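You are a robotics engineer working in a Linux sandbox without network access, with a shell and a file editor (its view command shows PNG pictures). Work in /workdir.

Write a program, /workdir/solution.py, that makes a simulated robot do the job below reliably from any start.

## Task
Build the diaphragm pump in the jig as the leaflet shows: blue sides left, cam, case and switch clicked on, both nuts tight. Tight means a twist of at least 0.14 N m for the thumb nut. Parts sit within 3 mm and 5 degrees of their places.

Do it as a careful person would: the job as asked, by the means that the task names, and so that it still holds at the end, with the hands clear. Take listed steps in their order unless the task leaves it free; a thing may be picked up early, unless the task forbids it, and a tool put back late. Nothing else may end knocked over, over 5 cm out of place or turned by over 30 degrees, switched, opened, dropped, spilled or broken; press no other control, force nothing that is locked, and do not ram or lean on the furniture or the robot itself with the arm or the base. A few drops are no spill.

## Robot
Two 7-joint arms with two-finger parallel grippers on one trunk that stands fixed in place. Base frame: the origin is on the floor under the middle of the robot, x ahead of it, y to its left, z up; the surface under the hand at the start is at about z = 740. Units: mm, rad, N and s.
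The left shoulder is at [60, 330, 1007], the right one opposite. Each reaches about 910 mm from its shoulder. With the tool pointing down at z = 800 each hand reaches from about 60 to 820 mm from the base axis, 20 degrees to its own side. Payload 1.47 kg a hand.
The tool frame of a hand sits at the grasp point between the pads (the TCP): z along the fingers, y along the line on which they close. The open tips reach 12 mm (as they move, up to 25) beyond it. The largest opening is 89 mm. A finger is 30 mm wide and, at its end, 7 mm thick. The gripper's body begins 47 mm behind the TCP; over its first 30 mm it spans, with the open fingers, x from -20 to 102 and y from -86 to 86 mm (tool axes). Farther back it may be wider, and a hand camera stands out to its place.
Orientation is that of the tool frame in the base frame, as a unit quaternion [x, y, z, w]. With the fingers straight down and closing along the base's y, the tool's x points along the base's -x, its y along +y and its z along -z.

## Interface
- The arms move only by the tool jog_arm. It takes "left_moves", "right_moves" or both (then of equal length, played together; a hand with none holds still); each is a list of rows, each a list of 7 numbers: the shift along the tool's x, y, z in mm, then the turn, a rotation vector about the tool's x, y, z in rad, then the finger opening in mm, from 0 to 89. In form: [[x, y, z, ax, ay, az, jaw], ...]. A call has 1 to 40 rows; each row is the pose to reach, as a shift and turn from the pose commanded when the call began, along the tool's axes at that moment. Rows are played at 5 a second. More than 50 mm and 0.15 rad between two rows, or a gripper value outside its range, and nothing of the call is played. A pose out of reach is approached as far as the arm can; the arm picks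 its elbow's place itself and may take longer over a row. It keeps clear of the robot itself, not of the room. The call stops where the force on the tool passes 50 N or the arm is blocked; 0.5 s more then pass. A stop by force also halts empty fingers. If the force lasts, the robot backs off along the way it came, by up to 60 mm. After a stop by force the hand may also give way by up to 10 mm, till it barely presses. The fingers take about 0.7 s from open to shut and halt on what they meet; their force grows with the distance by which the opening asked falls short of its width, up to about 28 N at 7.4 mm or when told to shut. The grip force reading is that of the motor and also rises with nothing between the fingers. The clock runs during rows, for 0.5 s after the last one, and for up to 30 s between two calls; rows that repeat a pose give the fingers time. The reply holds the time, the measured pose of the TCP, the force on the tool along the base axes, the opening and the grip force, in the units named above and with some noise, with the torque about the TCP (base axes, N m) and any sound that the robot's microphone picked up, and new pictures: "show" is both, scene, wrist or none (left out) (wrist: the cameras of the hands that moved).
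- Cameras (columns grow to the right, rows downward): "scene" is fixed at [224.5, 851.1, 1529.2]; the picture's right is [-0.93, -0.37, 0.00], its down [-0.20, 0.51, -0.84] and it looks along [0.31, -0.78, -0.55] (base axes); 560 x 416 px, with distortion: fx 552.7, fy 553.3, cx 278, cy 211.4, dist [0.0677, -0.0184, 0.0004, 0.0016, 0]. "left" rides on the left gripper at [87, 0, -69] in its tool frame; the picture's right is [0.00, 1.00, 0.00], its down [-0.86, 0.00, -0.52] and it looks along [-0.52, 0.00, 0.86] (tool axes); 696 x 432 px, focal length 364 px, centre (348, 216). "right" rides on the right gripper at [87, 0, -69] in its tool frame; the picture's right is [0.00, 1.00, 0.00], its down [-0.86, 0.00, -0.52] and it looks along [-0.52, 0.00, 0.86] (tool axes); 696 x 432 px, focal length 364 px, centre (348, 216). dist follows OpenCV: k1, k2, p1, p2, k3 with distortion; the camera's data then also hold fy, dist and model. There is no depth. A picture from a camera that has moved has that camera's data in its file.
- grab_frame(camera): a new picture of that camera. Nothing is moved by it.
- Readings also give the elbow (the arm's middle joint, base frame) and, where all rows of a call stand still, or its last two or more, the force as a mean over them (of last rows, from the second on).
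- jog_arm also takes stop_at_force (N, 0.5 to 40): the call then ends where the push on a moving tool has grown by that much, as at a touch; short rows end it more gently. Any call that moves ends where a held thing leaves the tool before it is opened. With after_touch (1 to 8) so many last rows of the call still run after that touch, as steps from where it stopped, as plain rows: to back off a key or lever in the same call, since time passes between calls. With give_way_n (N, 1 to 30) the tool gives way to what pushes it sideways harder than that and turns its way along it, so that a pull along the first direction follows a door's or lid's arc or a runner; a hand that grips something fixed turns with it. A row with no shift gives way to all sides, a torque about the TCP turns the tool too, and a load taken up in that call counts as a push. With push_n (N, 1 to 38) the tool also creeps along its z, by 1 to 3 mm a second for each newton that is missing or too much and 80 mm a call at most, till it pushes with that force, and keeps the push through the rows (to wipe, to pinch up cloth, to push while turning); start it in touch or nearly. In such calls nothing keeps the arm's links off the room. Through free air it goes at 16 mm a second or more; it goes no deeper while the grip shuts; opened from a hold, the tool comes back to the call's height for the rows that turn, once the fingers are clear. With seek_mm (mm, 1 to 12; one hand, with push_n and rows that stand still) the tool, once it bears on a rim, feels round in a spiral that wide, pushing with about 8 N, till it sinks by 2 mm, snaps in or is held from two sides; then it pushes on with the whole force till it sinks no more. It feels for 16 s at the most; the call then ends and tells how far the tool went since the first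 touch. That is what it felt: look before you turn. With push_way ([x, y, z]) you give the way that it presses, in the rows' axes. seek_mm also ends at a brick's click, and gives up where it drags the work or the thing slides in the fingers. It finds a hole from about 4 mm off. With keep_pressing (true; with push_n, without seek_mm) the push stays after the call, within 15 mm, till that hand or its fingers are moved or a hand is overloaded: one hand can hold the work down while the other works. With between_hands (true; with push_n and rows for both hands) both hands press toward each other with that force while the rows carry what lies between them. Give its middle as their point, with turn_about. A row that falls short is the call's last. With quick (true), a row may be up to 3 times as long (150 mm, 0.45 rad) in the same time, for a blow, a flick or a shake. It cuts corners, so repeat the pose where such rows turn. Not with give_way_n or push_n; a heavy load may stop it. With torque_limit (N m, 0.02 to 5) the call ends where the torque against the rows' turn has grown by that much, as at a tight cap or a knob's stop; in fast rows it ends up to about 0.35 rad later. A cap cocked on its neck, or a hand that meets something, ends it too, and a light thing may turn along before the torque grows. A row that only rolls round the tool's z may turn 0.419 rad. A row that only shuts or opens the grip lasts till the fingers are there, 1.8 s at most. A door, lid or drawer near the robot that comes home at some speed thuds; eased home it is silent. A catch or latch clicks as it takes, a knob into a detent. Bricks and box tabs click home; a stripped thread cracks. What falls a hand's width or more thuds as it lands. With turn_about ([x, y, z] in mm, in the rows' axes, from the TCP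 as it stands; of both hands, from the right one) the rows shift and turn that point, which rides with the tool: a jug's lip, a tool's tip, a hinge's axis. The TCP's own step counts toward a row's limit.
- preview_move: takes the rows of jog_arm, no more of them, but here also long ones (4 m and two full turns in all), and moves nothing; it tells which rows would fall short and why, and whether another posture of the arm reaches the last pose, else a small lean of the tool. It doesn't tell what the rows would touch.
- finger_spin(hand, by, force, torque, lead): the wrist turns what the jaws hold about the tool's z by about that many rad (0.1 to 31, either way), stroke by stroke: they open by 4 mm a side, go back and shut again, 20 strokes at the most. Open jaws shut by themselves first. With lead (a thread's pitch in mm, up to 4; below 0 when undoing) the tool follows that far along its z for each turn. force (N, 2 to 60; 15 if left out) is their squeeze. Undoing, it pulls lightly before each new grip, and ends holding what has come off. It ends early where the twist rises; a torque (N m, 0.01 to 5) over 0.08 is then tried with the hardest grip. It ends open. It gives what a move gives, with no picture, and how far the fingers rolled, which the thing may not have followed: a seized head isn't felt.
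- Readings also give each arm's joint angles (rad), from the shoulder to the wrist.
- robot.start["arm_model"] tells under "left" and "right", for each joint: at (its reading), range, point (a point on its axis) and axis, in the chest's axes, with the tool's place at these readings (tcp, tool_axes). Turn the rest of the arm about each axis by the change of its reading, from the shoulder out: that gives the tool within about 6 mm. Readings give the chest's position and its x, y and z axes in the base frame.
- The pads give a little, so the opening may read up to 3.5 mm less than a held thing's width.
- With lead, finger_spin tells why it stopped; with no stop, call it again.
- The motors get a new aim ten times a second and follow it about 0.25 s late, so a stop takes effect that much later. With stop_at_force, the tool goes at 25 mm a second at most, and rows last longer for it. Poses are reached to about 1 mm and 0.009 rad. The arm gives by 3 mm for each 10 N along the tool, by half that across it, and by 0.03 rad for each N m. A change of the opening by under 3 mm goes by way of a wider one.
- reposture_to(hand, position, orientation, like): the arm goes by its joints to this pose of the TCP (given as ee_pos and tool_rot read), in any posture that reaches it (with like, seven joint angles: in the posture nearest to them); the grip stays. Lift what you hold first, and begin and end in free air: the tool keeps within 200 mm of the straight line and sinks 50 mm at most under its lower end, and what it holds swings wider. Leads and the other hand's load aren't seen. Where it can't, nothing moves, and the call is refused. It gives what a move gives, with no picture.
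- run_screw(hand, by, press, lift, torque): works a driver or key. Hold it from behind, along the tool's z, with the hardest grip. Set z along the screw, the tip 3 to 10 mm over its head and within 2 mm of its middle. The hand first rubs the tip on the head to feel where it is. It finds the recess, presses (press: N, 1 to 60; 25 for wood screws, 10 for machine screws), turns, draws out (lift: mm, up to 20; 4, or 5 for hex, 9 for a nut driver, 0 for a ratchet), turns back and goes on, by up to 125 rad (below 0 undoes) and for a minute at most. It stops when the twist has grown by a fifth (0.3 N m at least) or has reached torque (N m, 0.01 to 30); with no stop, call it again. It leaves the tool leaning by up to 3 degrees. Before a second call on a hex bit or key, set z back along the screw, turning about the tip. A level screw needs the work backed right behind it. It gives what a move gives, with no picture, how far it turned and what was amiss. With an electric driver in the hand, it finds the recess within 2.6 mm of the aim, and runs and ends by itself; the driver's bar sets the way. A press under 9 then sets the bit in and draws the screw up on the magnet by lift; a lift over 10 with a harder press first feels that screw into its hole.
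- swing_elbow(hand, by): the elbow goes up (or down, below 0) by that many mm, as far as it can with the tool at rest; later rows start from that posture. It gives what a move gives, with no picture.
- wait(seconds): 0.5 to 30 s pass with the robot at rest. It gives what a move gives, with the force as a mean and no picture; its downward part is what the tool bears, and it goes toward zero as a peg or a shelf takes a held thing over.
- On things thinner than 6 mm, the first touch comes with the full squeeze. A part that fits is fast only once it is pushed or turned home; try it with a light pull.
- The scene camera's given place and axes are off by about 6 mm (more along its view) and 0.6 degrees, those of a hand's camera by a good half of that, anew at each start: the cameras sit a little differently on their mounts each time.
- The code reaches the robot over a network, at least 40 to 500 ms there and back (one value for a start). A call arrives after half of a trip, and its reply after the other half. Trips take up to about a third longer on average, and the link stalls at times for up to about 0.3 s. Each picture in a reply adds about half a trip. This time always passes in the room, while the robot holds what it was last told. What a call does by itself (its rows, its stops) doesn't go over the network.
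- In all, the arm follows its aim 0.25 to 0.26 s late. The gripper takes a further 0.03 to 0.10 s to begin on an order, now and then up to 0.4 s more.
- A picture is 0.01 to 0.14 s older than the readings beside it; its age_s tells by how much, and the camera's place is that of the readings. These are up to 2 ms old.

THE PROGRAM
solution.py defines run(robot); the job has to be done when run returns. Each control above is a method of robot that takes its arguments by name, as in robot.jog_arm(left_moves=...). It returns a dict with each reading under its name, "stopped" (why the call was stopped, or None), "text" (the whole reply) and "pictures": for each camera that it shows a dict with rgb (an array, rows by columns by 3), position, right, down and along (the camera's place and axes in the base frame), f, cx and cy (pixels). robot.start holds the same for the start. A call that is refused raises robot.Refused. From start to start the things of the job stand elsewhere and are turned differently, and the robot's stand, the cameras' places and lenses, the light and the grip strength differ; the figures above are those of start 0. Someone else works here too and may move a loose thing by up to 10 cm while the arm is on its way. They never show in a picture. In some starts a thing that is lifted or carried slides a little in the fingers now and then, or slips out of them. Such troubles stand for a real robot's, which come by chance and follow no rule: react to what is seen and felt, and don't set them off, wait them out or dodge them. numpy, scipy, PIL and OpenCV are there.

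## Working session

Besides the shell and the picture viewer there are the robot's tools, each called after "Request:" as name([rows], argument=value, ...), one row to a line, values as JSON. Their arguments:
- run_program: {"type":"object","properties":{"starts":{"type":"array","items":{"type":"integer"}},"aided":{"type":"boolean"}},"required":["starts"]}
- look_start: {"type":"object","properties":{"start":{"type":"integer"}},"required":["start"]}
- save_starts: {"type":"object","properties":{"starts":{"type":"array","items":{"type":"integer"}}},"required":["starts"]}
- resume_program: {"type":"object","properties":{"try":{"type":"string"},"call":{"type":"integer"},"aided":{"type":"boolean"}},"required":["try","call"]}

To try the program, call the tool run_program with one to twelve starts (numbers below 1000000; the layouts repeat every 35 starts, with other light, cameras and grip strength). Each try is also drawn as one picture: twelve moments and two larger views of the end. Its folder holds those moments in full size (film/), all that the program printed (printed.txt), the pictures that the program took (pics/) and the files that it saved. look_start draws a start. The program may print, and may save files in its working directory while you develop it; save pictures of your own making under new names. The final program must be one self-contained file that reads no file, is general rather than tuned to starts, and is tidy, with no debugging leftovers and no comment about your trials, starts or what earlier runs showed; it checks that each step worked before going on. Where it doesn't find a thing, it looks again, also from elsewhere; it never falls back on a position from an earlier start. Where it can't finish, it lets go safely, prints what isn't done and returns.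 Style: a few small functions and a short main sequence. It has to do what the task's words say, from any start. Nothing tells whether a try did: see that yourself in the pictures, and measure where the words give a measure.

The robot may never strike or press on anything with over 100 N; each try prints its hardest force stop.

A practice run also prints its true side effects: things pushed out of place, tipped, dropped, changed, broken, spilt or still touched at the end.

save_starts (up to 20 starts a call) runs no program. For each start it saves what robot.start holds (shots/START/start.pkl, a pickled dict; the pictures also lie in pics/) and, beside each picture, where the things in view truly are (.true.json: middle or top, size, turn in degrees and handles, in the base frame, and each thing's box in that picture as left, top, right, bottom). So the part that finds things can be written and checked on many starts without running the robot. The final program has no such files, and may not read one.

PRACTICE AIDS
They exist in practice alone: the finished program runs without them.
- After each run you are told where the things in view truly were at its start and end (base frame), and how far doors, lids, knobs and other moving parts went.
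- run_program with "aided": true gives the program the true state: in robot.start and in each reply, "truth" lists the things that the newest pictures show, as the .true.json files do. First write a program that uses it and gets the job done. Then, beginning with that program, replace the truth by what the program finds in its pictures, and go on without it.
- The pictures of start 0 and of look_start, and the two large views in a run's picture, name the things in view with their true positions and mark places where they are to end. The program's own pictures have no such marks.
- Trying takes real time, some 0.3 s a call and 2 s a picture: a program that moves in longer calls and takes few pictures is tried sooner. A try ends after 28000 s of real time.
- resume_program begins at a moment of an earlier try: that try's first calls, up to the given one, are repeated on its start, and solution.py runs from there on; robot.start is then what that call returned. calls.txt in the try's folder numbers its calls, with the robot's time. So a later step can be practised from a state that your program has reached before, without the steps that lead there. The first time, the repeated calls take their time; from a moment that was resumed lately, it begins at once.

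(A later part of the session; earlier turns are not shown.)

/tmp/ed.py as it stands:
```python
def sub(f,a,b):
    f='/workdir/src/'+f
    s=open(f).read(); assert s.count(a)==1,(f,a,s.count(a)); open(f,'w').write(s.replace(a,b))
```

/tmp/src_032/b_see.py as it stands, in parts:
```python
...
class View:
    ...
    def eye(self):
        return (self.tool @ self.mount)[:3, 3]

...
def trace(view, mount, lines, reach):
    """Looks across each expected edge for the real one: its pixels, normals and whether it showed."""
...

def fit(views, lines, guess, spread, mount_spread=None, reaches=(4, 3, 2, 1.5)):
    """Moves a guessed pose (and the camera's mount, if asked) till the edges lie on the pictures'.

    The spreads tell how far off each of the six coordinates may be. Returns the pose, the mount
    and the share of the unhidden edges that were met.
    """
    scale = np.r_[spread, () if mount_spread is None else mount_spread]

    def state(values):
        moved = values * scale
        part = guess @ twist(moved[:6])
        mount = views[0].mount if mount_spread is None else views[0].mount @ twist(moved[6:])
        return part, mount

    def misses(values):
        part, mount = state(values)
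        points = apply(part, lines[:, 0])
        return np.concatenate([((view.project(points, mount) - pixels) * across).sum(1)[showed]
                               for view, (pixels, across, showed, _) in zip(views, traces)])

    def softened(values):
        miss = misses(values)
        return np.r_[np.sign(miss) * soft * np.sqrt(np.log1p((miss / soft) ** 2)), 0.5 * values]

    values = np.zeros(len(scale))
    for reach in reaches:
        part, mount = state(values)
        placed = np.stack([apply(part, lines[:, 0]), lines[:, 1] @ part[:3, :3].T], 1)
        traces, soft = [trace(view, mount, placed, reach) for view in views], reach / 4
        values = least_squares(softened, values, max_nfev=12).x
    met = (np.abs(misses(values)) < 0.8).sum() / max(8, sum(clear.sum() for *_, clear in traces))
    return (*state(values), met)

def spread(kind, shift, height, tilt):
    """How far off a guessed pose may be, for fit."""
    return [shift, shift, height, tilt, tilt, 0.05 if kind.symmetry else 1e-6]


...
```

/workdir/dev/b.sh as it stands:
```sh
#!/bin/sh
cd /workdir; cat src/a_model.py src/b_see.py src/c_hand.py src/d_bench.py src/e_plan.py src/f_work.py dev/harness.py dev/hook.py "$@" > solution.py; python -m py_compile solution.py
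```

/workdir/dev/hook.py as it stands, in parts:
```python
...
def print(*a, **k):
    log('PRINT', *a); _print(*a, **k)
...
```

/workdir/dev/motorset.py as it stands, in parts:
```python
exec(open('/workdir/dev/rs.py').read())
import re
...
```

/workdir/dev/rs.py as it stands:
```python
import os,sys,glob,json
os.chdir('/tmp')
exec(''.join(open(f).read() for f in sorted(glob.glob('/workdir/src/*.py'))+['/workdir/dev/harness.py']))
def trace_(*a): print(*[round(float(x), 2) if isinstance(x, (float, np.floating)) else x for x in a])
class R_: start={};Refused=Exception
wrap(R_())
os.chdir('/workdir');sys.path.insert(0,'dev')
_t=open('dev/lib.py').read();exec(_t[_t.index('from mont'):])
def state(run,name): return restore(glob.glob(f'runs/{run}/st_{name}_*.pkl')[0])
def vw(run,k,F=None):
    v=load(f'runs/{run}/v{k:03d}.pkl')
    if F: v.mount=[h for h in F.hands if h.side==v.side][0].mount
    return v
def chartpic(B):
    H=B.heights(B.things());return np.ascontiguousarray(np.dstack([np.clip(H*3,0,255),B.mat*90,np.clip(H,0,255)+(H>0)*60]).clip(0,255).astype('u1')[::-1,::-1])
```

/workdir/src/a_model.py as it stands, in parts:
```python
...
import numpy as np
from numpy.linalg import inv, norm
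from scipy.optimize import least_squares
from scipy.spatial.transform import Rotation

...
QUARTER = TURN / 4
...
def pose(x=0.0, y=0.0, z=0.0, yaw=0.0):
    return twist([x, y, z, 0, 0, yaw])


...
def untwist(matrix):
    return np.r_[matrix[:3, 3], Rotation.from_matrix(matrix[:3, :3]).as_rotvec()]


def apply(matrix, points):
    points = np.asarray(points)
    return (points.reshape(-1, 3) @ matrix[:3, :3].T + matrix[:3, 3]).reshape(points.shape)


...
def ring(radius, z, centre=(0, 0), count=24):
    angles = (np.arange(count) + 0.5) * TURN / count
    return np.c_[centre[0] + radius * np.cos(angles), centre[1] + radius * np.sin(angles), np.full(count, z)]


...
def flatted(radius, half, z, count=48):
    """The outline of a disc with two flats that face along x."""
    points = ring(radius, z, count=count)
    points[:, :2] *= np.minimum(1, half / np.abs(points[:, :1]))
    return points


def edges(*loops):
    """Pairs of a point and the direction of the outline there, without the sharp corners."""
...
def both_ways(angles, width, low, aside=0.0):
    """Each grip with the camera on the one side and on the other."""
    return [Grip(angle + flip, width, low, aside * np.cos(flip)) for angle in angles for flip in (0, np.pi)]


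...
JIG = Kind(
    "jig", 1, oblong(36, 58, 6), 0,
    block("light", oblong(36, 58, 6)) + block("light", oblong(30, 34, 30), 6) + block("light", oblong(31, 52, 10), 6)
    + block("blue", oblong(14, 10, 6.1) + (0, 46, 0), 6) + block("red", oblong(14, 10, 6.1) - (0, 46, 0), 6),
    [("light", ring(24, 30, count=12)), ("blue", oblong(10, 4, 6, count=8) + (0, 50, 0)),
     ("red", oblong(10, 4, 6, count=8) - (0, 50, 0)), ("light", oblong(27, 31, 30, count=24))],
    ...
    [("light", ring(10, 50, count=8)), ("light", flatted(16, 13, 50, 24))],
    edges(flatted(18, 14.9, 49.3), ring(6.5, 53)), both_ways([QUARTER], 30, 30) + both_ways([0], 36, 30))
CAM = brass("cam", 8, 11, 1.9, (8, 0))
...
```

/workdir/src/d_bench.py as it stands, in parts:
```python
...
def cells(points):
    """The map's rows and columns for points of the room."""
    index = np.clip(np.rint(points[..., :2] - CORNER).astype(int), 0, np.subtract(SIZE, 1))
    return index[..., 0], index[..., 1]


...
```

View /tmp/m.png

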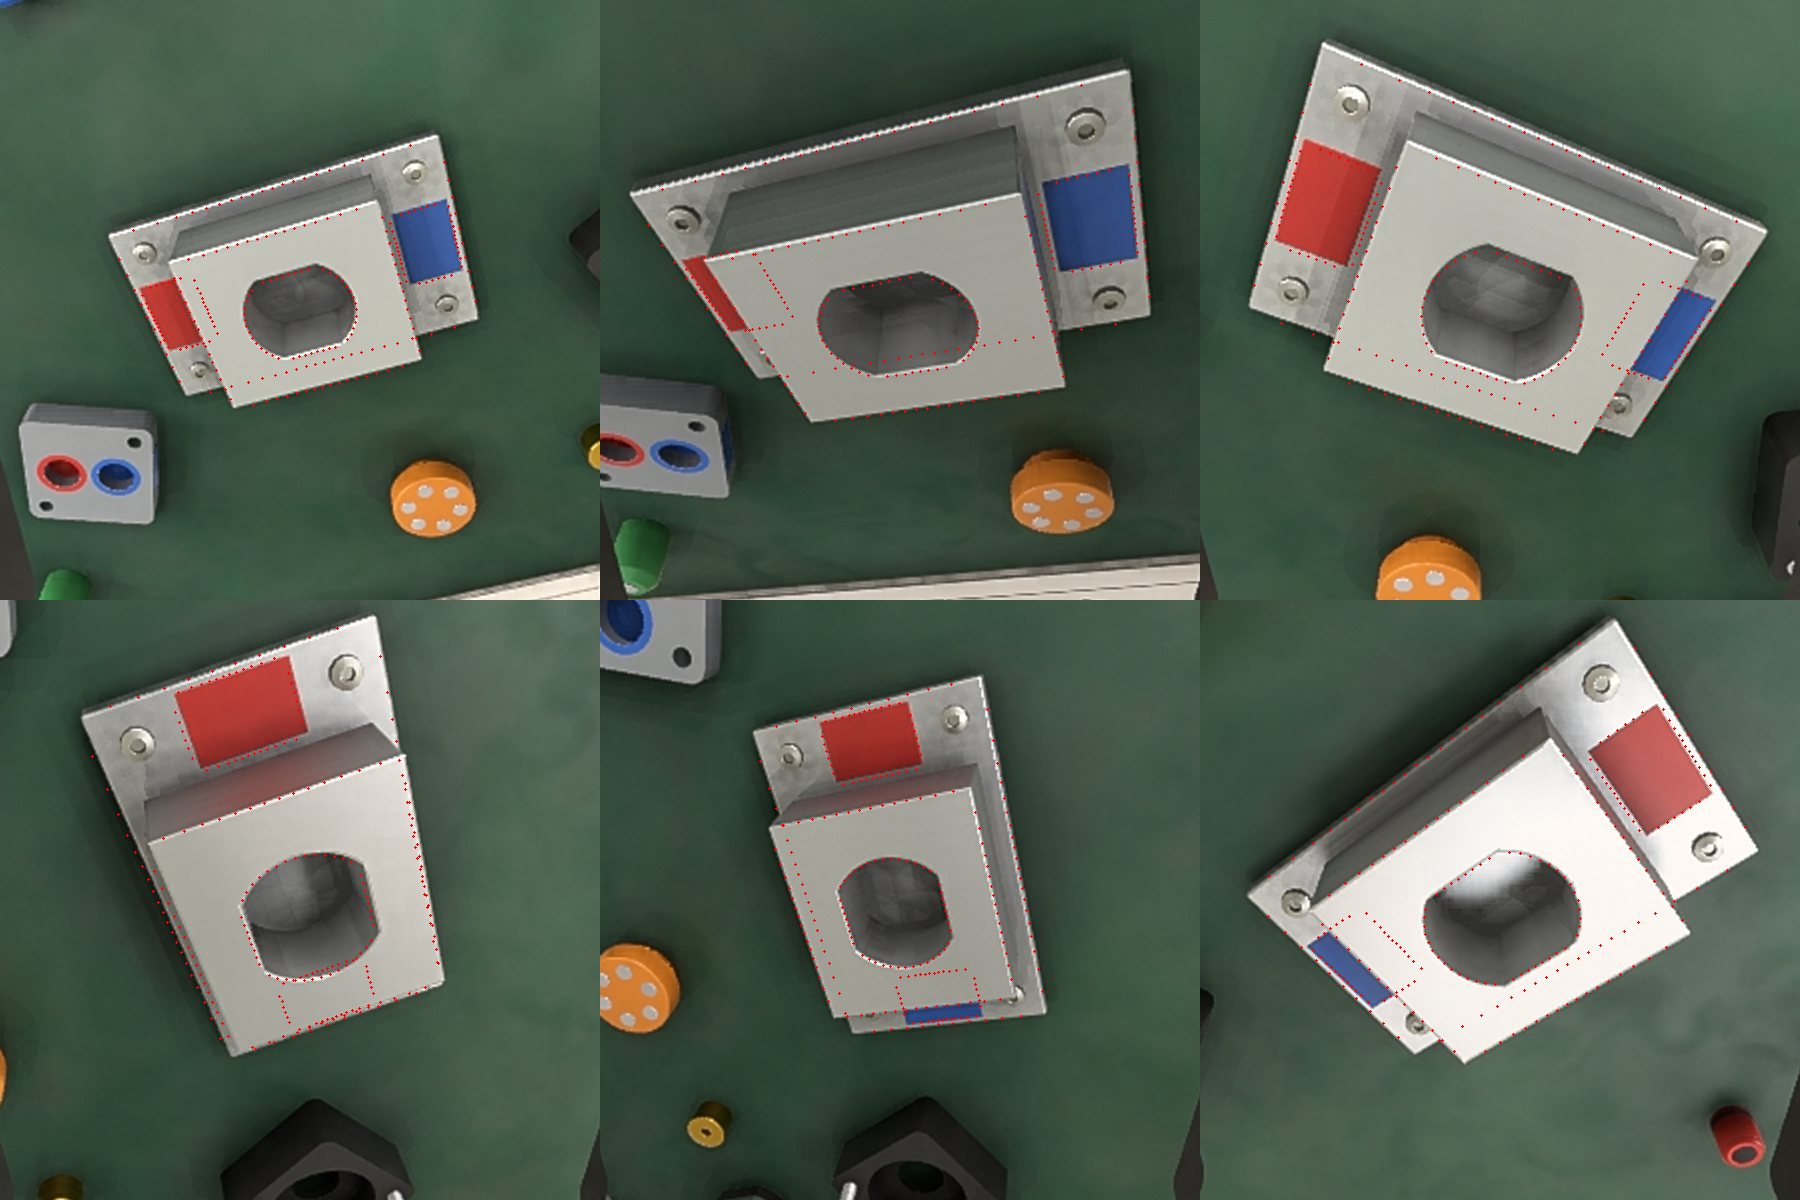

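```bash
cd /workdir; export OMP_NUM_THREADS=1 OPENBLAS_NUM_THREADS=1; cat > /tmp/e.py <<'E'
exec(open('/tmp/ed.py').read())
sub('b_see.py','''    def softened(values):
        miss = misses(values)
        return np.r_[np.sign(miss) * soft * np.sqrt(np.log1p((miss / soft) ** 2)), 0.5 * values]

    values = np.zeros(len(scale))
    for reach in reaches:
        part, mount = state(values)
        placed = np.stack([apply(part, lines[:, 0]), lines[:, 1] @ part[:3, :3].T], 1)
        traces, soft = [trace(view, mount, placed, reach) for view in views], reach / 4
        values = least_squares(softened, values, max_nfev=12).x
''','''    values, units = np.zeros(len(scale)), np.eye(len(scale))
    for reach in np.repeat(reaches, 2):
        part, mount = state(values)
        placed = np.stack([apply(part, lines[:, 0]), lines[:, 1] @ part[:3, :3].T], 1)
        traces = [trace(view, mount, placed, reach) for view in views]
        miss, step = misses(values), 0 * values
        slopes = np.array([misses(values + 0.01 * unit) - miss for unit in units]) / 0.01
        for _ in range(12):
            weighted = slopes / (1 + (4 * (miss + step @ slopes) / reach) ** 2)
            step = -solve(weighted @ slopes.T + units / 4, weighted @ miss + values / 4)
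        values = values + step
''')
sub('a_model.py','''from numpy.linalg import inv, norm
from scipy.optimize import least_squares
''','''from numpy.linalg import inv, norm, solve
''')
sub('a_model.py','''    edges(flatted(18, 14.9, 49.3), ring(6.5, 53)), both_ways([QUARTER], 30, 30) + both_ways([0], 36, 30))''',
'''    edges(flatted(18, 15, 48.7), flatted(16.8, 13.9, 50), ring(6.4, 50), ring(6.5, 52.9), ring(1.3, 63.6, count=12)),
    both_ways([QUARTER], 30, 30) + both_ways([0], 36, 30))''')
E
python /tmp/e.py; grep -n least_squares src/*
cat > dev/calset.py <<'E'
exec(open('/workdir/dev/rs.py').read())
import re
from scipy.optimize import least_squares
g_={**globals()}; s_=open('/tmp/src_032/b_see.py').read(); exec(s_[s_.index('def fit('):s_.index('def spread(')],g_); oldfit=g_['fit']
rng=np.random.default_rng(1)
for d in sorted(glob.glob('runs/03[12]*'))[int(sys.argv[1])::2]:
    run=d[5:]; F=state(run,'step0')
    for h,ks in ((F.hands[1],range(15,21)),(F.hands[0],range(21,27))):
        vs=[vw(run,k) for k in ks]
        assert all(v.side==h.side for v in vs)
        R=[];t=time.time()
        for i in range(4):
            g=F.bench.jig@pose(*rng.normal(0,4,2),0,rng.normal(0,.03))
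            jig, mount, met = fit(vs, JIG.edges, g, [8, 8, 1, 0.003, 0.003, 0.1], [4, 4, 4, 0.008, 0.008, 0.008], reaches=(12, 8, 6, 4, 3, 2, 1.5))
            R.append(np.r_[jig[:3,3],untwist(inv(h.given_mount) @ mount) * (1, 1, 1, 1e3, 1e3, 1e3), met])
        R=np.array(R); b=R[R[:,-1].argmax()]
        print(run,h.side[0],'jig',b[:3],'new-old',b[3:9]-untwist(inv(h.given_mount) @ h.mount) * (1, 1, 1, 1e3, 1e3, 1e3),'spread %.2f'%np.ptp(R[:,:6],axis=0).max(),'met',R[:,-1],'%.1fs'%((time.time()-t)/4),flush=True)
E
python dev/calset.py 0 > /tmp/t1.txt & python dev/calset.py 1 > /tmp/t2.txt; wait; sort /tmp/t1.txt /tmp/t2.txt
```

```text
031_start0 l jig [660.   -24.84 738.99] new-old [ 0.03  0.02  0.    0.12 -0.16  1.05] spread 0.08 met [0.59 0.58 0.59 0.59] 0.3s
031_start0 r jig [660.07 -24.83 739.18] new-old [-0.    0.09 -0.05  0.25  0.01  0.24] spread 0.07 met [0.61 0.6  0.61 0.6 ] 0.3s
031_start10 l jig [610.05 125.06 739.85] new-old [ 0.02 -0.01 -0.01 -0.02 -0.09 -0.07] spread 0.04 met [0.65 0.66 0.67 0.65] 0.3s
031_start10 r jig [610.01 125.06 740.03] new-old [-0.01  0.01 -0.01 -0.01  0.02 -0.2 ] spread 0.06 met [0.61 0.61 0.61 0.59] 0.3s
031_start11 l jig [660.1  -24.65 740.35] new-old [ 0.02  0.04  0.02  0.17 -0.1   0.5 ] spread 0.02 met [0.68 0.67 0.68 0.67] 0.4s
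031_start11 r jig [660.28 -24.7  739.92] new-old [-0.    0.01  0.    0.04 -0.02  0.01] spread 27.63 met [0.3  0.69 0.27 0.68] 0.3s
031_start12 l jig [610.15 -24.98 739.24] new-old [-0.   -0.05 -0.04 -0.3   0.09  0.24] spread 0.17 met [0.48 0.5  0.47 0.49] 0.4s
031_start12 r jig [610.25 -24.82 739.9 ] new-old [ 0.02 -0.    0.   -0.04 -0.17  0.63] spread 15.09 met [0.14 0.62 0.23 0.62] 0.4s
031_start13 l jig [659.82  25.38 739.97] new-old [ 0.04  0.04 -0.05  0.08 -0.1  -0.72] spread 0.02 met [0.65 0.65 0.66 0.66] 0.4s
031_start13 r jig [659.79  25.35 740.19] new-old [ 0.   -0.02 -0.01 -0.07 -0.03  0.04] spread 0.05 met [0.63 0.62 0.62 0.62] 0.4s
031_start14 l jig [659.89  25.11 739.33] new-old [ 0.05  0.02  0.02  0.16 -0.23 -0.2 ] spread 0.11 met [0.57 0.58 0.57 0.57] 0.4s
031_start14 r jig [659.8   25.15 739.97] new-old [ 0.02  0.1  -0.04  0.42 -0.16  1.05] spread 0.08 met [0.6  0.59 0.6  0.59] 0.4s
031_start15 l jig [610.21  25.27 739.79] new-old [ 0.03  0.01 -0.02 -0.04 -0.1   0.35] spread 0.03 met [0.6  0.6  0.6  0.61] 0.4s
031_start15 r jig [610.19  25.47 739.25] new-old [-0.   -0.02 -0.01 -0.11  0.    0.23] spread 0.02 met [0.64 0.65 0.65 0.65] 0.3s
031_start16 l jig [659.9  -24.9  740.13] new-old [ 0.01 -0.08 -0.02 -0.18 -0.04  0.  ] spread 0.07 met [0.63 0.64 0.62 0.62] 0.3s
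031_start16 r jig [659.98 -24.85 739.42] new-old [-0.02  0.03  0.01  0.16  0.1  -2.08] spread 0.04 met [0.69 0.67 0.68 0.67] 0.3s
031_start17 l jig [609.9   25.26 739.77] new-old [-0.01 -0.02  0.   -0.1   0.01  0.01] spread 0.03 met [0.62 0.62 0.62 0.62] 0.3s
031_start17 r jig [609.94  25.39 739.7 ] new-old [-0.02 -0.01 -0.    0.04  0.08 -0.03] spread 0.07 met [0.62 0.62 0.61 0.62] 0.4s
031_start18 l jig [610.04 -74.96 739.32] new-old [-0.42 -0.26 -0.19 -0.63  2.03 -1.33] spread 0.60 met [0.42 0.43 0.41 0.43] 0.3s
031_start18 r jig [610.13 -74.86 739.55] new-old [-0.01  0.03 -0.01  0.17  0.    0.09] spread 0.05 met [0.62 0.62 0.61 0.62] 0.4s
031_start19 l jig [609.99 125.13 739.98] new-old [-0.01 -0.12 -0.03 -0.55  0.02  0.85] spread 0.08 met [0.65 0.66 0.67 0.64] 0.4s
031_start19 r jig [609.89 125.05 740.61] new-old [ 0.01  0.02 -0.05 -0.06 -0.   -0.14] spread 0.05 met [0.67 0.67 0.67 0.67] 0.4s
031_start3 l jig [610.34  25.02 738.98] new-old [-0.    0.09 -0.05  0.33 -0.08 -0.52] spread 0.06 met [0.63 0.62 0.62 0.62] 0.3s
031_start3 r jig [610.11  25.07 739.83] new-old [ 0.05 -0.04  0.06 -0.11 -0.21  0.24] spread 0.62 met [0.65 0.48 0.64 0.65] 0.3s
032_start16 l jig [659.96 -24.84 740.11] new-old [ 0.01  0.   -0.02 -0.09 -0.01 -0.33] spread 0.06 met [0.63 0.64 0.63 0.64] 0.4s
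032_start16 r jig [659.95 -24.82 739.34] new-old [-0.04  0.04  0.01  0.19  0.16 -0.62] spread 0.03 met [0.68 0.68 0.68 0.69] 0.4s
032_start21 l jig [659.94 -24.72 738.71] new-old [-0.03 -0.04  0.04 -0.09  0.16  0.89] spread 0.10 met [0.62 0.61 0.63 0.62] 0.3s
032_start21 r jig [659.94 -24.63 740.02] new-old [-0.02  0.   -0.02  0.02  0.1   0.01] spread 0.06 met [0.67 0.67 0.67 0.67] 0.3s
032_start22 l jig [609.88 125.2  740.24] new-old [ 0.   -0.03  0.01 -0.01 -0.02 -0.11] spread 12.56 met [0.67 0.28 0.66 0.66] 0.4s
032_start22 r jig [609.94 125.24 739.77] new-old [-0.04 -0.05 -0.    0.    0.22 -0.62] spread 0.07 met [0.51 0.5  0.51 0.51] 0.4s
032_start23 l jig [659.88  25.34 739.88] new-old [ 0.03  0.04 -0.01  0.09 -0.13 -0.17] spread 11.99 met [0.66 0.2  0.67 0.67] 0.3s
032_start23 r jig [659.73  25.18 739.02] new-old [ 0.21 -0.07 -0.09 -0.33 -1.1   0.35] spread 0.24 met [0.41 0.43 0.42 0.44] 0.4s
032_start24 l jig [609.97  75.03 740.13] new-old [-0.04 -0.04  0.02 -0.1   0.23  0.2 ] spread 0.06 met [0.62 0.62 0.63 0.62] 0.4s
032_start24 r jig [609.96  74.83 740.18] new-old [-0.02  0.05 -0.04  0.17  0.05 -0.01] spread 16.21 met [0.27 0.67 0.67 0.21] 0.4s
032_start25 l jig [609.94  25.23 739.48] new-old [-0.25  2.45 -1.39  5.47  2.88 -2.9 ] spread 11.90 met [0.66 0.24 0.66 0.67] 0.4s
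032_start25 r jig [609.84  25.31 739.66] new-old [-0.08  0.02 -0.02  0.05  0.32 -0.11] spread 14.13 met [0.15 0.58 0.59 0.2 ] 0.3s
032_start28 l jig [610.47  75.36 739.84] new-old [-0.    0.05 -0.    0.11  0.01  0.01] spread 0.03 met [0.68 0.67 0.67 0.66] 0.3s
032_start28 r jig [610.38  75.34 738.87] new-old [ 0.1  -0.25  0.23 -0.91 -0.5   0.73] spread 0.24 met [0.5  0.49 0.49 0.48] 0.3s
032_start29 l jig [660.43 -24.59 739.69] new-old [-0.07 -0.04  0.03 -0.08  0.28 -0.01] spread 0.03 met [0.68 0.66 0.66 0.67] 0.3s
032_start29 r jig [660.19 -24.58 740.47] new-old [-0.01  0.02 -0.01  0.06  0.06 -0.37] spread 0.04 met [0.63 0.62 0.62 0.62] 0.4s
032_start30 l jig [660.45  74.98 739.  ] new-old [ 0.01  0.03 -0.04 -0.06 -0.03  0.28] spread 0.14 met [0.54 0.52 0.52 0.52] 0.4s
032_start30 r jig [660.36  75.12 739.6 ] new-old [-0.01  0.03 -0.02  0.1   0.07  0.03] spread 14.53 met [0.62 0.19 0.62 0.62] 0.4s
032_start31 l jig [609.96 125.02 739.57] new-old [-0.03  0.01 -0.04 -0.04  0.15 -0.04] spread 0.05 met [0.59 0.59 0.59 0.6 ] 0.4s
032_start31 r jig [610.02 124.98 739.92] new-old [-0.09  0.11 -0.16  0.31  0.42 -0.83] spread 0.06 met [0.61 0.59 0.61 0.61] 0.4s
032_start32 l jig [610.04  24.92 739.77] new-old [-0.02 -0.01  0.01 -0.07  0.06 -0.23] spread 0.05 met [0.64 0.64 0.64 0.64] 0.4s
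032_start32 r jig [610.08  24.97 739.37] new-old [ 0.   -0.04 -0.02 -0.03 -0.05 -0.54] spread 13.42 met [0.5  0.5  0.49 0.17] 0.4s
032_start33 l jig [610.03 -74.57 739.44] new-old [ 0.02 -0.07  0.   -0.36 -0.04 -0.29] spread 0.06 met [0.54 0.55 0.56 0.55] 0.4s
032_start33 r jig [609.76 -74.69 739.86] new-old [-0.02 -0.06 -0.08 -0.36  0.11 -2.14] spread 13.21 met [0.5  0.49 0.5  0.17] 0.4s
```

```bash
cd /workdir; export OMP_NUM_THREADS=1 OPENBLAS_NUM_THREADS=1; grep -n -B8 -A6 "no way" runs/032_start32/log.txt | cut -c1-260; grep -c TWISTED runs/03[12]*/log.txt | grep -v ":0"; cat > /tmp/a.py <<'E'
exec(open('/workdir/dev/rs.py').read())
for run,pts in (('032_start25',[(822,219),(805,212),(836,222),(843,226),(817,213)]),('032_start23',[(910,-174),(873,-174),(861,-176),(876,-177)])):
    B=state(run,'step0').bench
    print([B.slopes[cells(np.array(p,float))] for p in pts])
E
python /tmp/a.py
```

```text
265-   #430 t1243 jog_arm right {'torque_limit': 0.17} pos [628.4   4.8 880.5] F [ 0.7  0.4 -0.9] T [ 0.06 -0.01 -0.02] w 21.7 g 27.7 | stopped in row 4 (right hand): the torque grew by the amount asked
266-[431] stroke 0.17 [ 0.03 -0.28  0.26  0.   -0.    0.05] stopped in row 4 (right hand): the torque grew by the amount asked; the commanded pose is now the measured one
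267-   NUTS [([591.0, 44.0, 859.0], 31.0), ([628.0, 5.0, 859.0], 113.0)]
268-TWISTED right [0.195, 0.81, 0.555, 1.182, -0.414, 1.258, -1.972] [628.55   5.04 892.76] 0.97 0.0
269-   #434 t1249 jog_arm right {'stop_at_force': 5} pos [628.    4.5 881.4] F [-0.3 -0.9  0. ] T [-0.04 -0.04  0.01] w 31.8 g 0.1 | 
270-   #436 t1256 jog_arm right {'torque_limit': 0.255} pos [628.4   5.2 881. ] F [-2.1 -1.4  3.3] T [-0.02  0.05  0.21] w 21.5 g 27.8 | 
271-[437] stroke 0.26 [ 0.15  0.22 -0.24  0.    0.01  0.8 ] None
272-   NUTS [([592.0, 45.0, 859.0], 30.0), ([628.0, 5.0, 859.0], 97.0)]
273:PRINT Mishap: it found no way there; nothing moved.
274-== done thumb nut, cpu 2
275-   RECHECK
276-   NUTS [([592.0, 45.0, 859.0], 30.0), ([628.0, 5.0, 859.0], 97.0)]
277-TWISTED right [0.264, 0.764, 0.545, 1.255, -0.398, 1.222, -1.892] [592.49  44.88 892.76] 1.05 0.0
278-   #445 t1270 jog_arm right {'stop_at_force': 5} pos [591.9  44.1 880.7] F [ 0.4  0.  -0.1] T [0.01 0.   0.  ] w 34.5 g 0.1 | 
279-   #447 t1278 jog_arm right {'torque_limit': 0.14} pos [592.3  45.1 880.6] F [0.3 0.8 0.2] T [ 0.   -0.02  0.1 ] w 21.5 g 27.4 | 
runs/031_start0/log.txt:41
runs/031_start10/log.txt:41
runs/031_start11/log.txt:41
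runs/031_start12/log.txt:41
runs/031_start13/log.txt:41
runs/031_start14/log.txt:41
runs/031_start15/log.txt:43
runs/031_start16/log.txt:41
runs/031_start17/log.txt:5
runs/031_start18/log.txt:41
runs/031_start19/log.txt:41
runs/031_start3/log.txt:41
runs/032_start16/log.txt:14
runs/032_start21/log.txt:6
runs/032_start22/log.txt:8
runs/032_start24/log.txt:12
runs/032_start28/log.txt:15
runs/032_start29/log.txt:8
runs/032_start30/log.txt:11
runs/032_start31/log.txt:6
runs/032_start32/log.txt:7
runs/032_start33/log.txt:7
[np.float32(42.3), np.float32(20.2), np.float32(40.6), np.float32(33.800003), np.float32(40.6)]
[np.float32(45.7), np.float32(45.7), np.float32(37.53473), np.float32(40.6)]
```

```bash
cd /workdir; sed -n 236,300p runs/032_start32/log.txt | cut -c1-200 | grep -v NUTS; grep -h -A1 "TWISTED" runs/032_start2[124]/log.txt | grep TWISTED | cut -c1-150; cat dev/x_nut.py
```

```text
TWISTED left [0.356, 0.518, 0.169, 1.56, -0.098, 1.07, 0.169] [591.45  44.42 892.76] 3.25 0.0
   #382 t1000 jog_arm left {'stop_at_force': 5} pos [591.6  44.3 881.6] F [ 0.2  0.2 -0.2] T [ 0.01 -0.01  0.01] w 32.1 g 0.0 | 
   #384 t1008 jog_arm left {'torque_limit': 0.255} pos [591.4  44.7 881.2] F [0.5 0.6 0. ] T [ 0.   -0.03  0.1 ] w 21.4 g 28.0 | stopped in row 14 (left hand): the torque grew by the amount asked
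[385] stroke 0.26 [-0.15 -0.24 -0.44  0.    0.    0.49] stopped in row 14 (left hand): the torque grew by the amount asked; the commanded pose is now the measured one
   view 82 left call 393
   view 83 left call 396
[396] inspect [ 0.99  0.61 -0.7  -1.43 -2.95  0.02] 0.64
[396] pump [ 0.07 -0.46 -0.48  0.29 -0.44 -4.99] 0.51
== done thumb nut, cpu 3
== saved step10 at call 396
[396] plan thumb nut right [624.79 -91.6   -0.  ] roll 1.18 lean 0.0 cost 0.83 goal False
   view 84 right call 400
[400] hover [-0.35  0.16 -0.    0.    0.    0.  ] [0.58, 0.58]
   #401 t1052 jog_arm right {'stop_at_force': 6} pos [623.8 -91.5 786.9] F [ 0.2 -0.7 -0.5] T [-0.04 -0.01  0.01] w 34.9 g 0.0 | 
   #402 t1054 jog_arm right {'stop_at_force': 6} pos [623.4 -90.6 772.7] F [-0.5  0.3 -0.7] T [0.02 0.   0.01] w 34.9 g 0.1 | 
   view 85 right call 408
[408] taken [-0.23  0.25 -0.05  0.    0.    0.  ] 0.47 21.1
   view 86 right call 411
[411] carried 0 0.98 21.1
   #416 t1074 jog_arm right {'stop_at_force': 4} pos [627.7   5.2 888.9] F [0.4 0.4 0.3] T [ 0.04 -0.02 -0.02] w 21.1 g 28.1 | stopped in row 4 (right hand): the force on the tool changed by as much a
[416] gap [-0.89 -0.05  4.85 -0.    0.    0.01] []
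[416] gap [-0.89 -0.05  4.85 -0.    0.    0.01] []
   #417 t1114 finger_spin right {'by': 13, 'lead': 0.8, 'force': 25, 'torque': 0.17} pos [628.7   4.9 886.6] F [ 0.2 -0.7 -0.4] T [0.01 0.03 0.  ] w 32.3 g 0.0 | fingers rolled: 13.003 strokes: 5
   #420 t1167 finger_spin right {'by': 13, 'lead': 0.1, 'force': 25, 'torque': 0.17} pos [627.2   5.7 884.9] F [0.7 0.3 0.2] T [-0.01  0.   -0.02] w 32.3 g 0.1 | fingers rolled: 13.003 strokes: 5
   #423 t1225 finger_spin right {'by': 13, 'lead': 0.1, 'force': 25, 'torque': 0.17} pos [628.2   5.1 884.6] F [-0.1  0.2  0. ] T [-0.02  0.01  0.  ] w 32.3 g 0.1 | fingers rolled: 11.833 strokes: 6 s
TWISTED right [0.201, 0.813, 0.553, 1.169, -0.415, 1.272, -1.969] [628.55   5.04 892.76] 0.97 0.0
   #428 t1240 jog_arm right {'stop_at_force': 5} pos [628.6   4.8 880.6] F [ 0.  -1.1 -0.7] T [ 0.04 -0.02  0.  ] w 32.3 g 0.1 | 
   #430 t1243 jog_arm right {'torque_limit': 0.17} pos [628.4   4.8 880.5] F [ 0.7  0.4 -0.9] T [ 0.06 -0.01 -0.02] w 21.7 g 27.7 | stopped in row 4 (right hand): the torque grew by the amount asked
[431] stroke 0.17 [ 0.03 -0.28  0.26  0.   -0.    0.05] stopped in row 4 (right hand): the torque grew by the amount asked; the commanded pose is now the measured one
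TWISTED right [0.195, 0.81, 0.555, 1.182, -0.414, 1.258, -1.972] [628.55   5.04 892.76] 0.97 0.0
   #434 t1249 jog_arm right {'stop_at_force': 5} pos [628.    4.5 881.4] F [-0.3 -0.9  0. ] T [-0.04 -0.04  0.01] w 31.8 g 0.1 | 
   #436 t1256 jog_arm right {'torque_limit': 0.255} pos [628.4   5.2 881. ] F [-2.1 -1.4  3.3] T [-0.02  0.05  0.21] w 21.5 g 27.8 | 
[437] stroke 0.26 [ 0.15  0.22 -0.24  0.    0.01  0.8 ] None
PRINT Mishap: it found no way there; nothing moved.
== done thumb nut, cpu 2
   RECHECK
TWISTED right [0.264, 0.764, 0.545, 1.255, -0.398, 1.222, -1.892] [592.49  44.88 892.76] 1.05 0.0
   #445 t1270 jog_arm right {'stop_at_force': 5} pos [591.9  44.1 880.7] F [ 0.4  0.  -0.1] T [0.01 0.   0.  ] w 34.5 g 0.1 | 
   #447 t1278 jog_arm right {'torque_limit': 0.14} pos [592.3  45.1 880.6] F [0.3 0.8 0.2] T [ 0.   -0.02  0.1 ] w 21.5 g 27.4 | 
[448] stroke 0.14 [ 0.26  0.12  0.16  0.   -0.    0.79] None
   RECHECK
TWISTED right [0.223, 0.799, 0.513, 1.18, -0.38, 1.253, -1.983] [628.55   5.04 892.76] 0.97 0.0
   #453 t1289 jog_arm right {'stop_at_force': 5} pos [628.9   3.9 881. ] F [-0.4 -0.1  0.2] T [-0.05  0.03  0.01] w 31.6 g 0.1 | 
   #455 t1296 jog_arm right {'torque_limit': 0.14} pos [628.5   4.4 880.8] F [-0.2  0.2  1.7] T [-0.03  0.05  0.14] w 21.3 g 28.2 | 
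[456] stroke 0.14 [-0.59 -0.21  0.36  0.   -0.    0.8 ] None
== saved step11 at call 458
[458] plan pressure switch right [719.87 -87.2   -0.39] roll 1.53 lean 0.0 cost 1.65 goal False
   view 87 right call 463
[463] hover [-0.56  0.42  0.   -0.   -0.   -0.  ] [0.79, 0.71]
   #464 t1317 jog_arm right {'stop_at_force': 6} pos [720.6 -86.8 792.9] F [0.2 0.5 0.2] T [-0.01  0.02 -0.04] w 34.7 g 0.0 | 
   #465 t1319 jog_arm right {'stop_at_force': 6} pos [720.7 -87.2 771. ] F [0.4 0.3 0.5] T [0.01 0.01 0.02] w 34.7 g 0.1 | 
   view 88 right call 469
[469] taken [-0.26  0.06  0.02 -0.   -0.   -0.  ] 0.67 22.0
   view 89 right call 472
[472] carried 0 0.91 22.0
   #475 t1335 jog_arm right {'stop_at_force': 4} pos [610.7  25.1 883.2] F [-2.   0.2  2. ] T [-0.1   0.08  0.01] w 22.0 g 27.7 | heard: snap
[475] gap [-0.45  0.36  0.03 -0.    0.01 -0.  ] ['snap']
TWISTED right [0.188, 0.84, 0.553, 1.127, -0.417, 1.279, -2.049] [641.7   -4.58 892.76] 0.9 0.0
TWISTED right [0.201, 0.841, 0.539, 1.115, -0.412, 1.288, -2.047] [641.7   -4.58 892.76] 0.9 0.0
TWISTED right [0.197, 0.831, 0.534, 1.136, -0.405, 1.271, -2.054] [641.7   -4.58 892.76] 0.9 0.0
TWISTED right [0.195, 0.826, 0.532, 1.141, -0.4, 1.265, -2.054] [641.7   -4.58 892.76] 0.9 0.0
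TWISTED right [0.171, 0.906, 0.508, 0.993, -0.405, 1.332, -2.094] [678.25 -44.59 892.76] 0.87 0.0
TWISTED right [0.175, 0.908, 0.506, 0.986, -0.405, 1.333, -2.1] [678.25 -44.59 892.76] 0.87 0.0
TWISTED left [0.169, 0.379, 0.192, 1.775, -0.082, 0.997, 0.016] [589.79 144.05 892.76] 3.1 0.0
TWISTED left [0.168, 0.379, 0.194, 1.773, -0.082, 0.998, 0.014] [589.79 144.05 892.76] 3.1 0.0
TWISTED left [0.168, 0.377, 0.195, 1.775, -0.086, 0.997, 0.017] [589.79 144.05 892.76] 3.1 0.0
TWISTED left [0.168, 0.382, 0.194, 1.766, -0.087, 1.002, 0.016] [589.79 144.05 892.76] 3.1 0.0
TWISTED left [0.257, 0.539, 0.15, 1.525, -0.084, 1.077, 0.002] [627.76 105.91 892.76] 3.09 0.0
TWISTED left [0.257, 0.545, 0.154, 1.517, -0.087, 1.086, 0.002] [627.76 105.91 892.76] 3.09 0.0
TWISTED left [0.257, 0.543, 0.154, 1.522, -0.091, 1.084, 0.007] [627.76 105.91 892.76] 3.09 0.0
TWISTED left [0.253, 0.541, 0.157, 1.522, -0.089, 1.084, 0.003] [627.76 105.91 892.76] 3.09 0.0
TWISTED left [0.258, 0.443, 0.188, 1.677, -0.096, 1.026, 0.086] [591.61  94.18 892.76] 3.17 0.0
TWISTED left [0.257, 0.443, 0.192, 1.677, -0.098, 1.026, 0.086] [591.61  94.18 892.76] 3.17 0.0
TWISTED left [0.258, 0.449, 0.192, 1.669, -0.099, 1.035, 0.089] [591.61  94.18 892.76] 3.17 0.0
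TWISTED left [0.251, 0.447, 0.195, 1.67, -0.093, 1.035, 0.082] [591.61  94.18 892.76] 3.17 0.0
TWISTED left [0.253, 0.447, 0.195, 1.672, -0.096, 1.033, 0.087] [591.61  94.18 892.76] 3.17 0.0
TWISTED left [0.251, 0.449, 0.199, 1.669, -0.096, 1.035, 0.082] [591.61  94.18 892.76] 3.17 0.0
TWISTED left [0.251, 0.447, 0.199, 1.672, -0.099, 1.033, 0.082] [591.61  94.18 892.76] 3.17 0.0
TWISTED left [0.255, 0.449, 0.195, 1.669, -0.105, 1.037, 0.093] [591.61  94.18 892.76] 3.17 0.0
TWISTED left [0.356, 0.621, 0.131, 1.393, -0.08, 1.134, 0.073] [627.55  54.73 892.76] 3.18 0.0
TWISTED left [0.358, 0.621, 0.131, 1.393, -0.089, 1.134, 0.084] [627.55  54.73 892.76] 3.18 0.0
TWISTED left [0.351, 0.618, 0.136, 1.398, -0.084, 1.129, 0.079] [627.55  54.73 892.76] 3.18 0.0
TWISTED left [0.353, 0.621, 0.138, 1.391, -0.084, 1.138, 0.079] [627.55  54.73 892.76] 3.18 0.0

_wring = Fitter.wring
def _nuts(hand):
    r = hand.robot.grab_frame(camera=hand.side); t = r.get('truth') or []; t = t['things'] if isinstance(t, dict) else t
    log('   NUTS', [(x['centre'], x['yaw']) for x in t if x['name'] == 'thumb nut' and x['centre'][2] > 800])
def _wring2(self, hold, limit):
    if limit < 0.2: _nuts(hold.hand)
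    r = _wring(self, hold, limit); _nuts(hold.hand); return r
Fitter.wring = _wring2
_fit4 = Fitter.fit_on
def _fit5(self, step):
    if step.kind is SWITCH:
        for st in STEPS[9:11]:
            log('   RECHECK'); h = Hold(self.busy, st, 22, None, None, 0)
            self.wring(h, 0.14); self.busy.rise(70)
    _fit4(self, step)
Fitter.fit_on = _fit5
```

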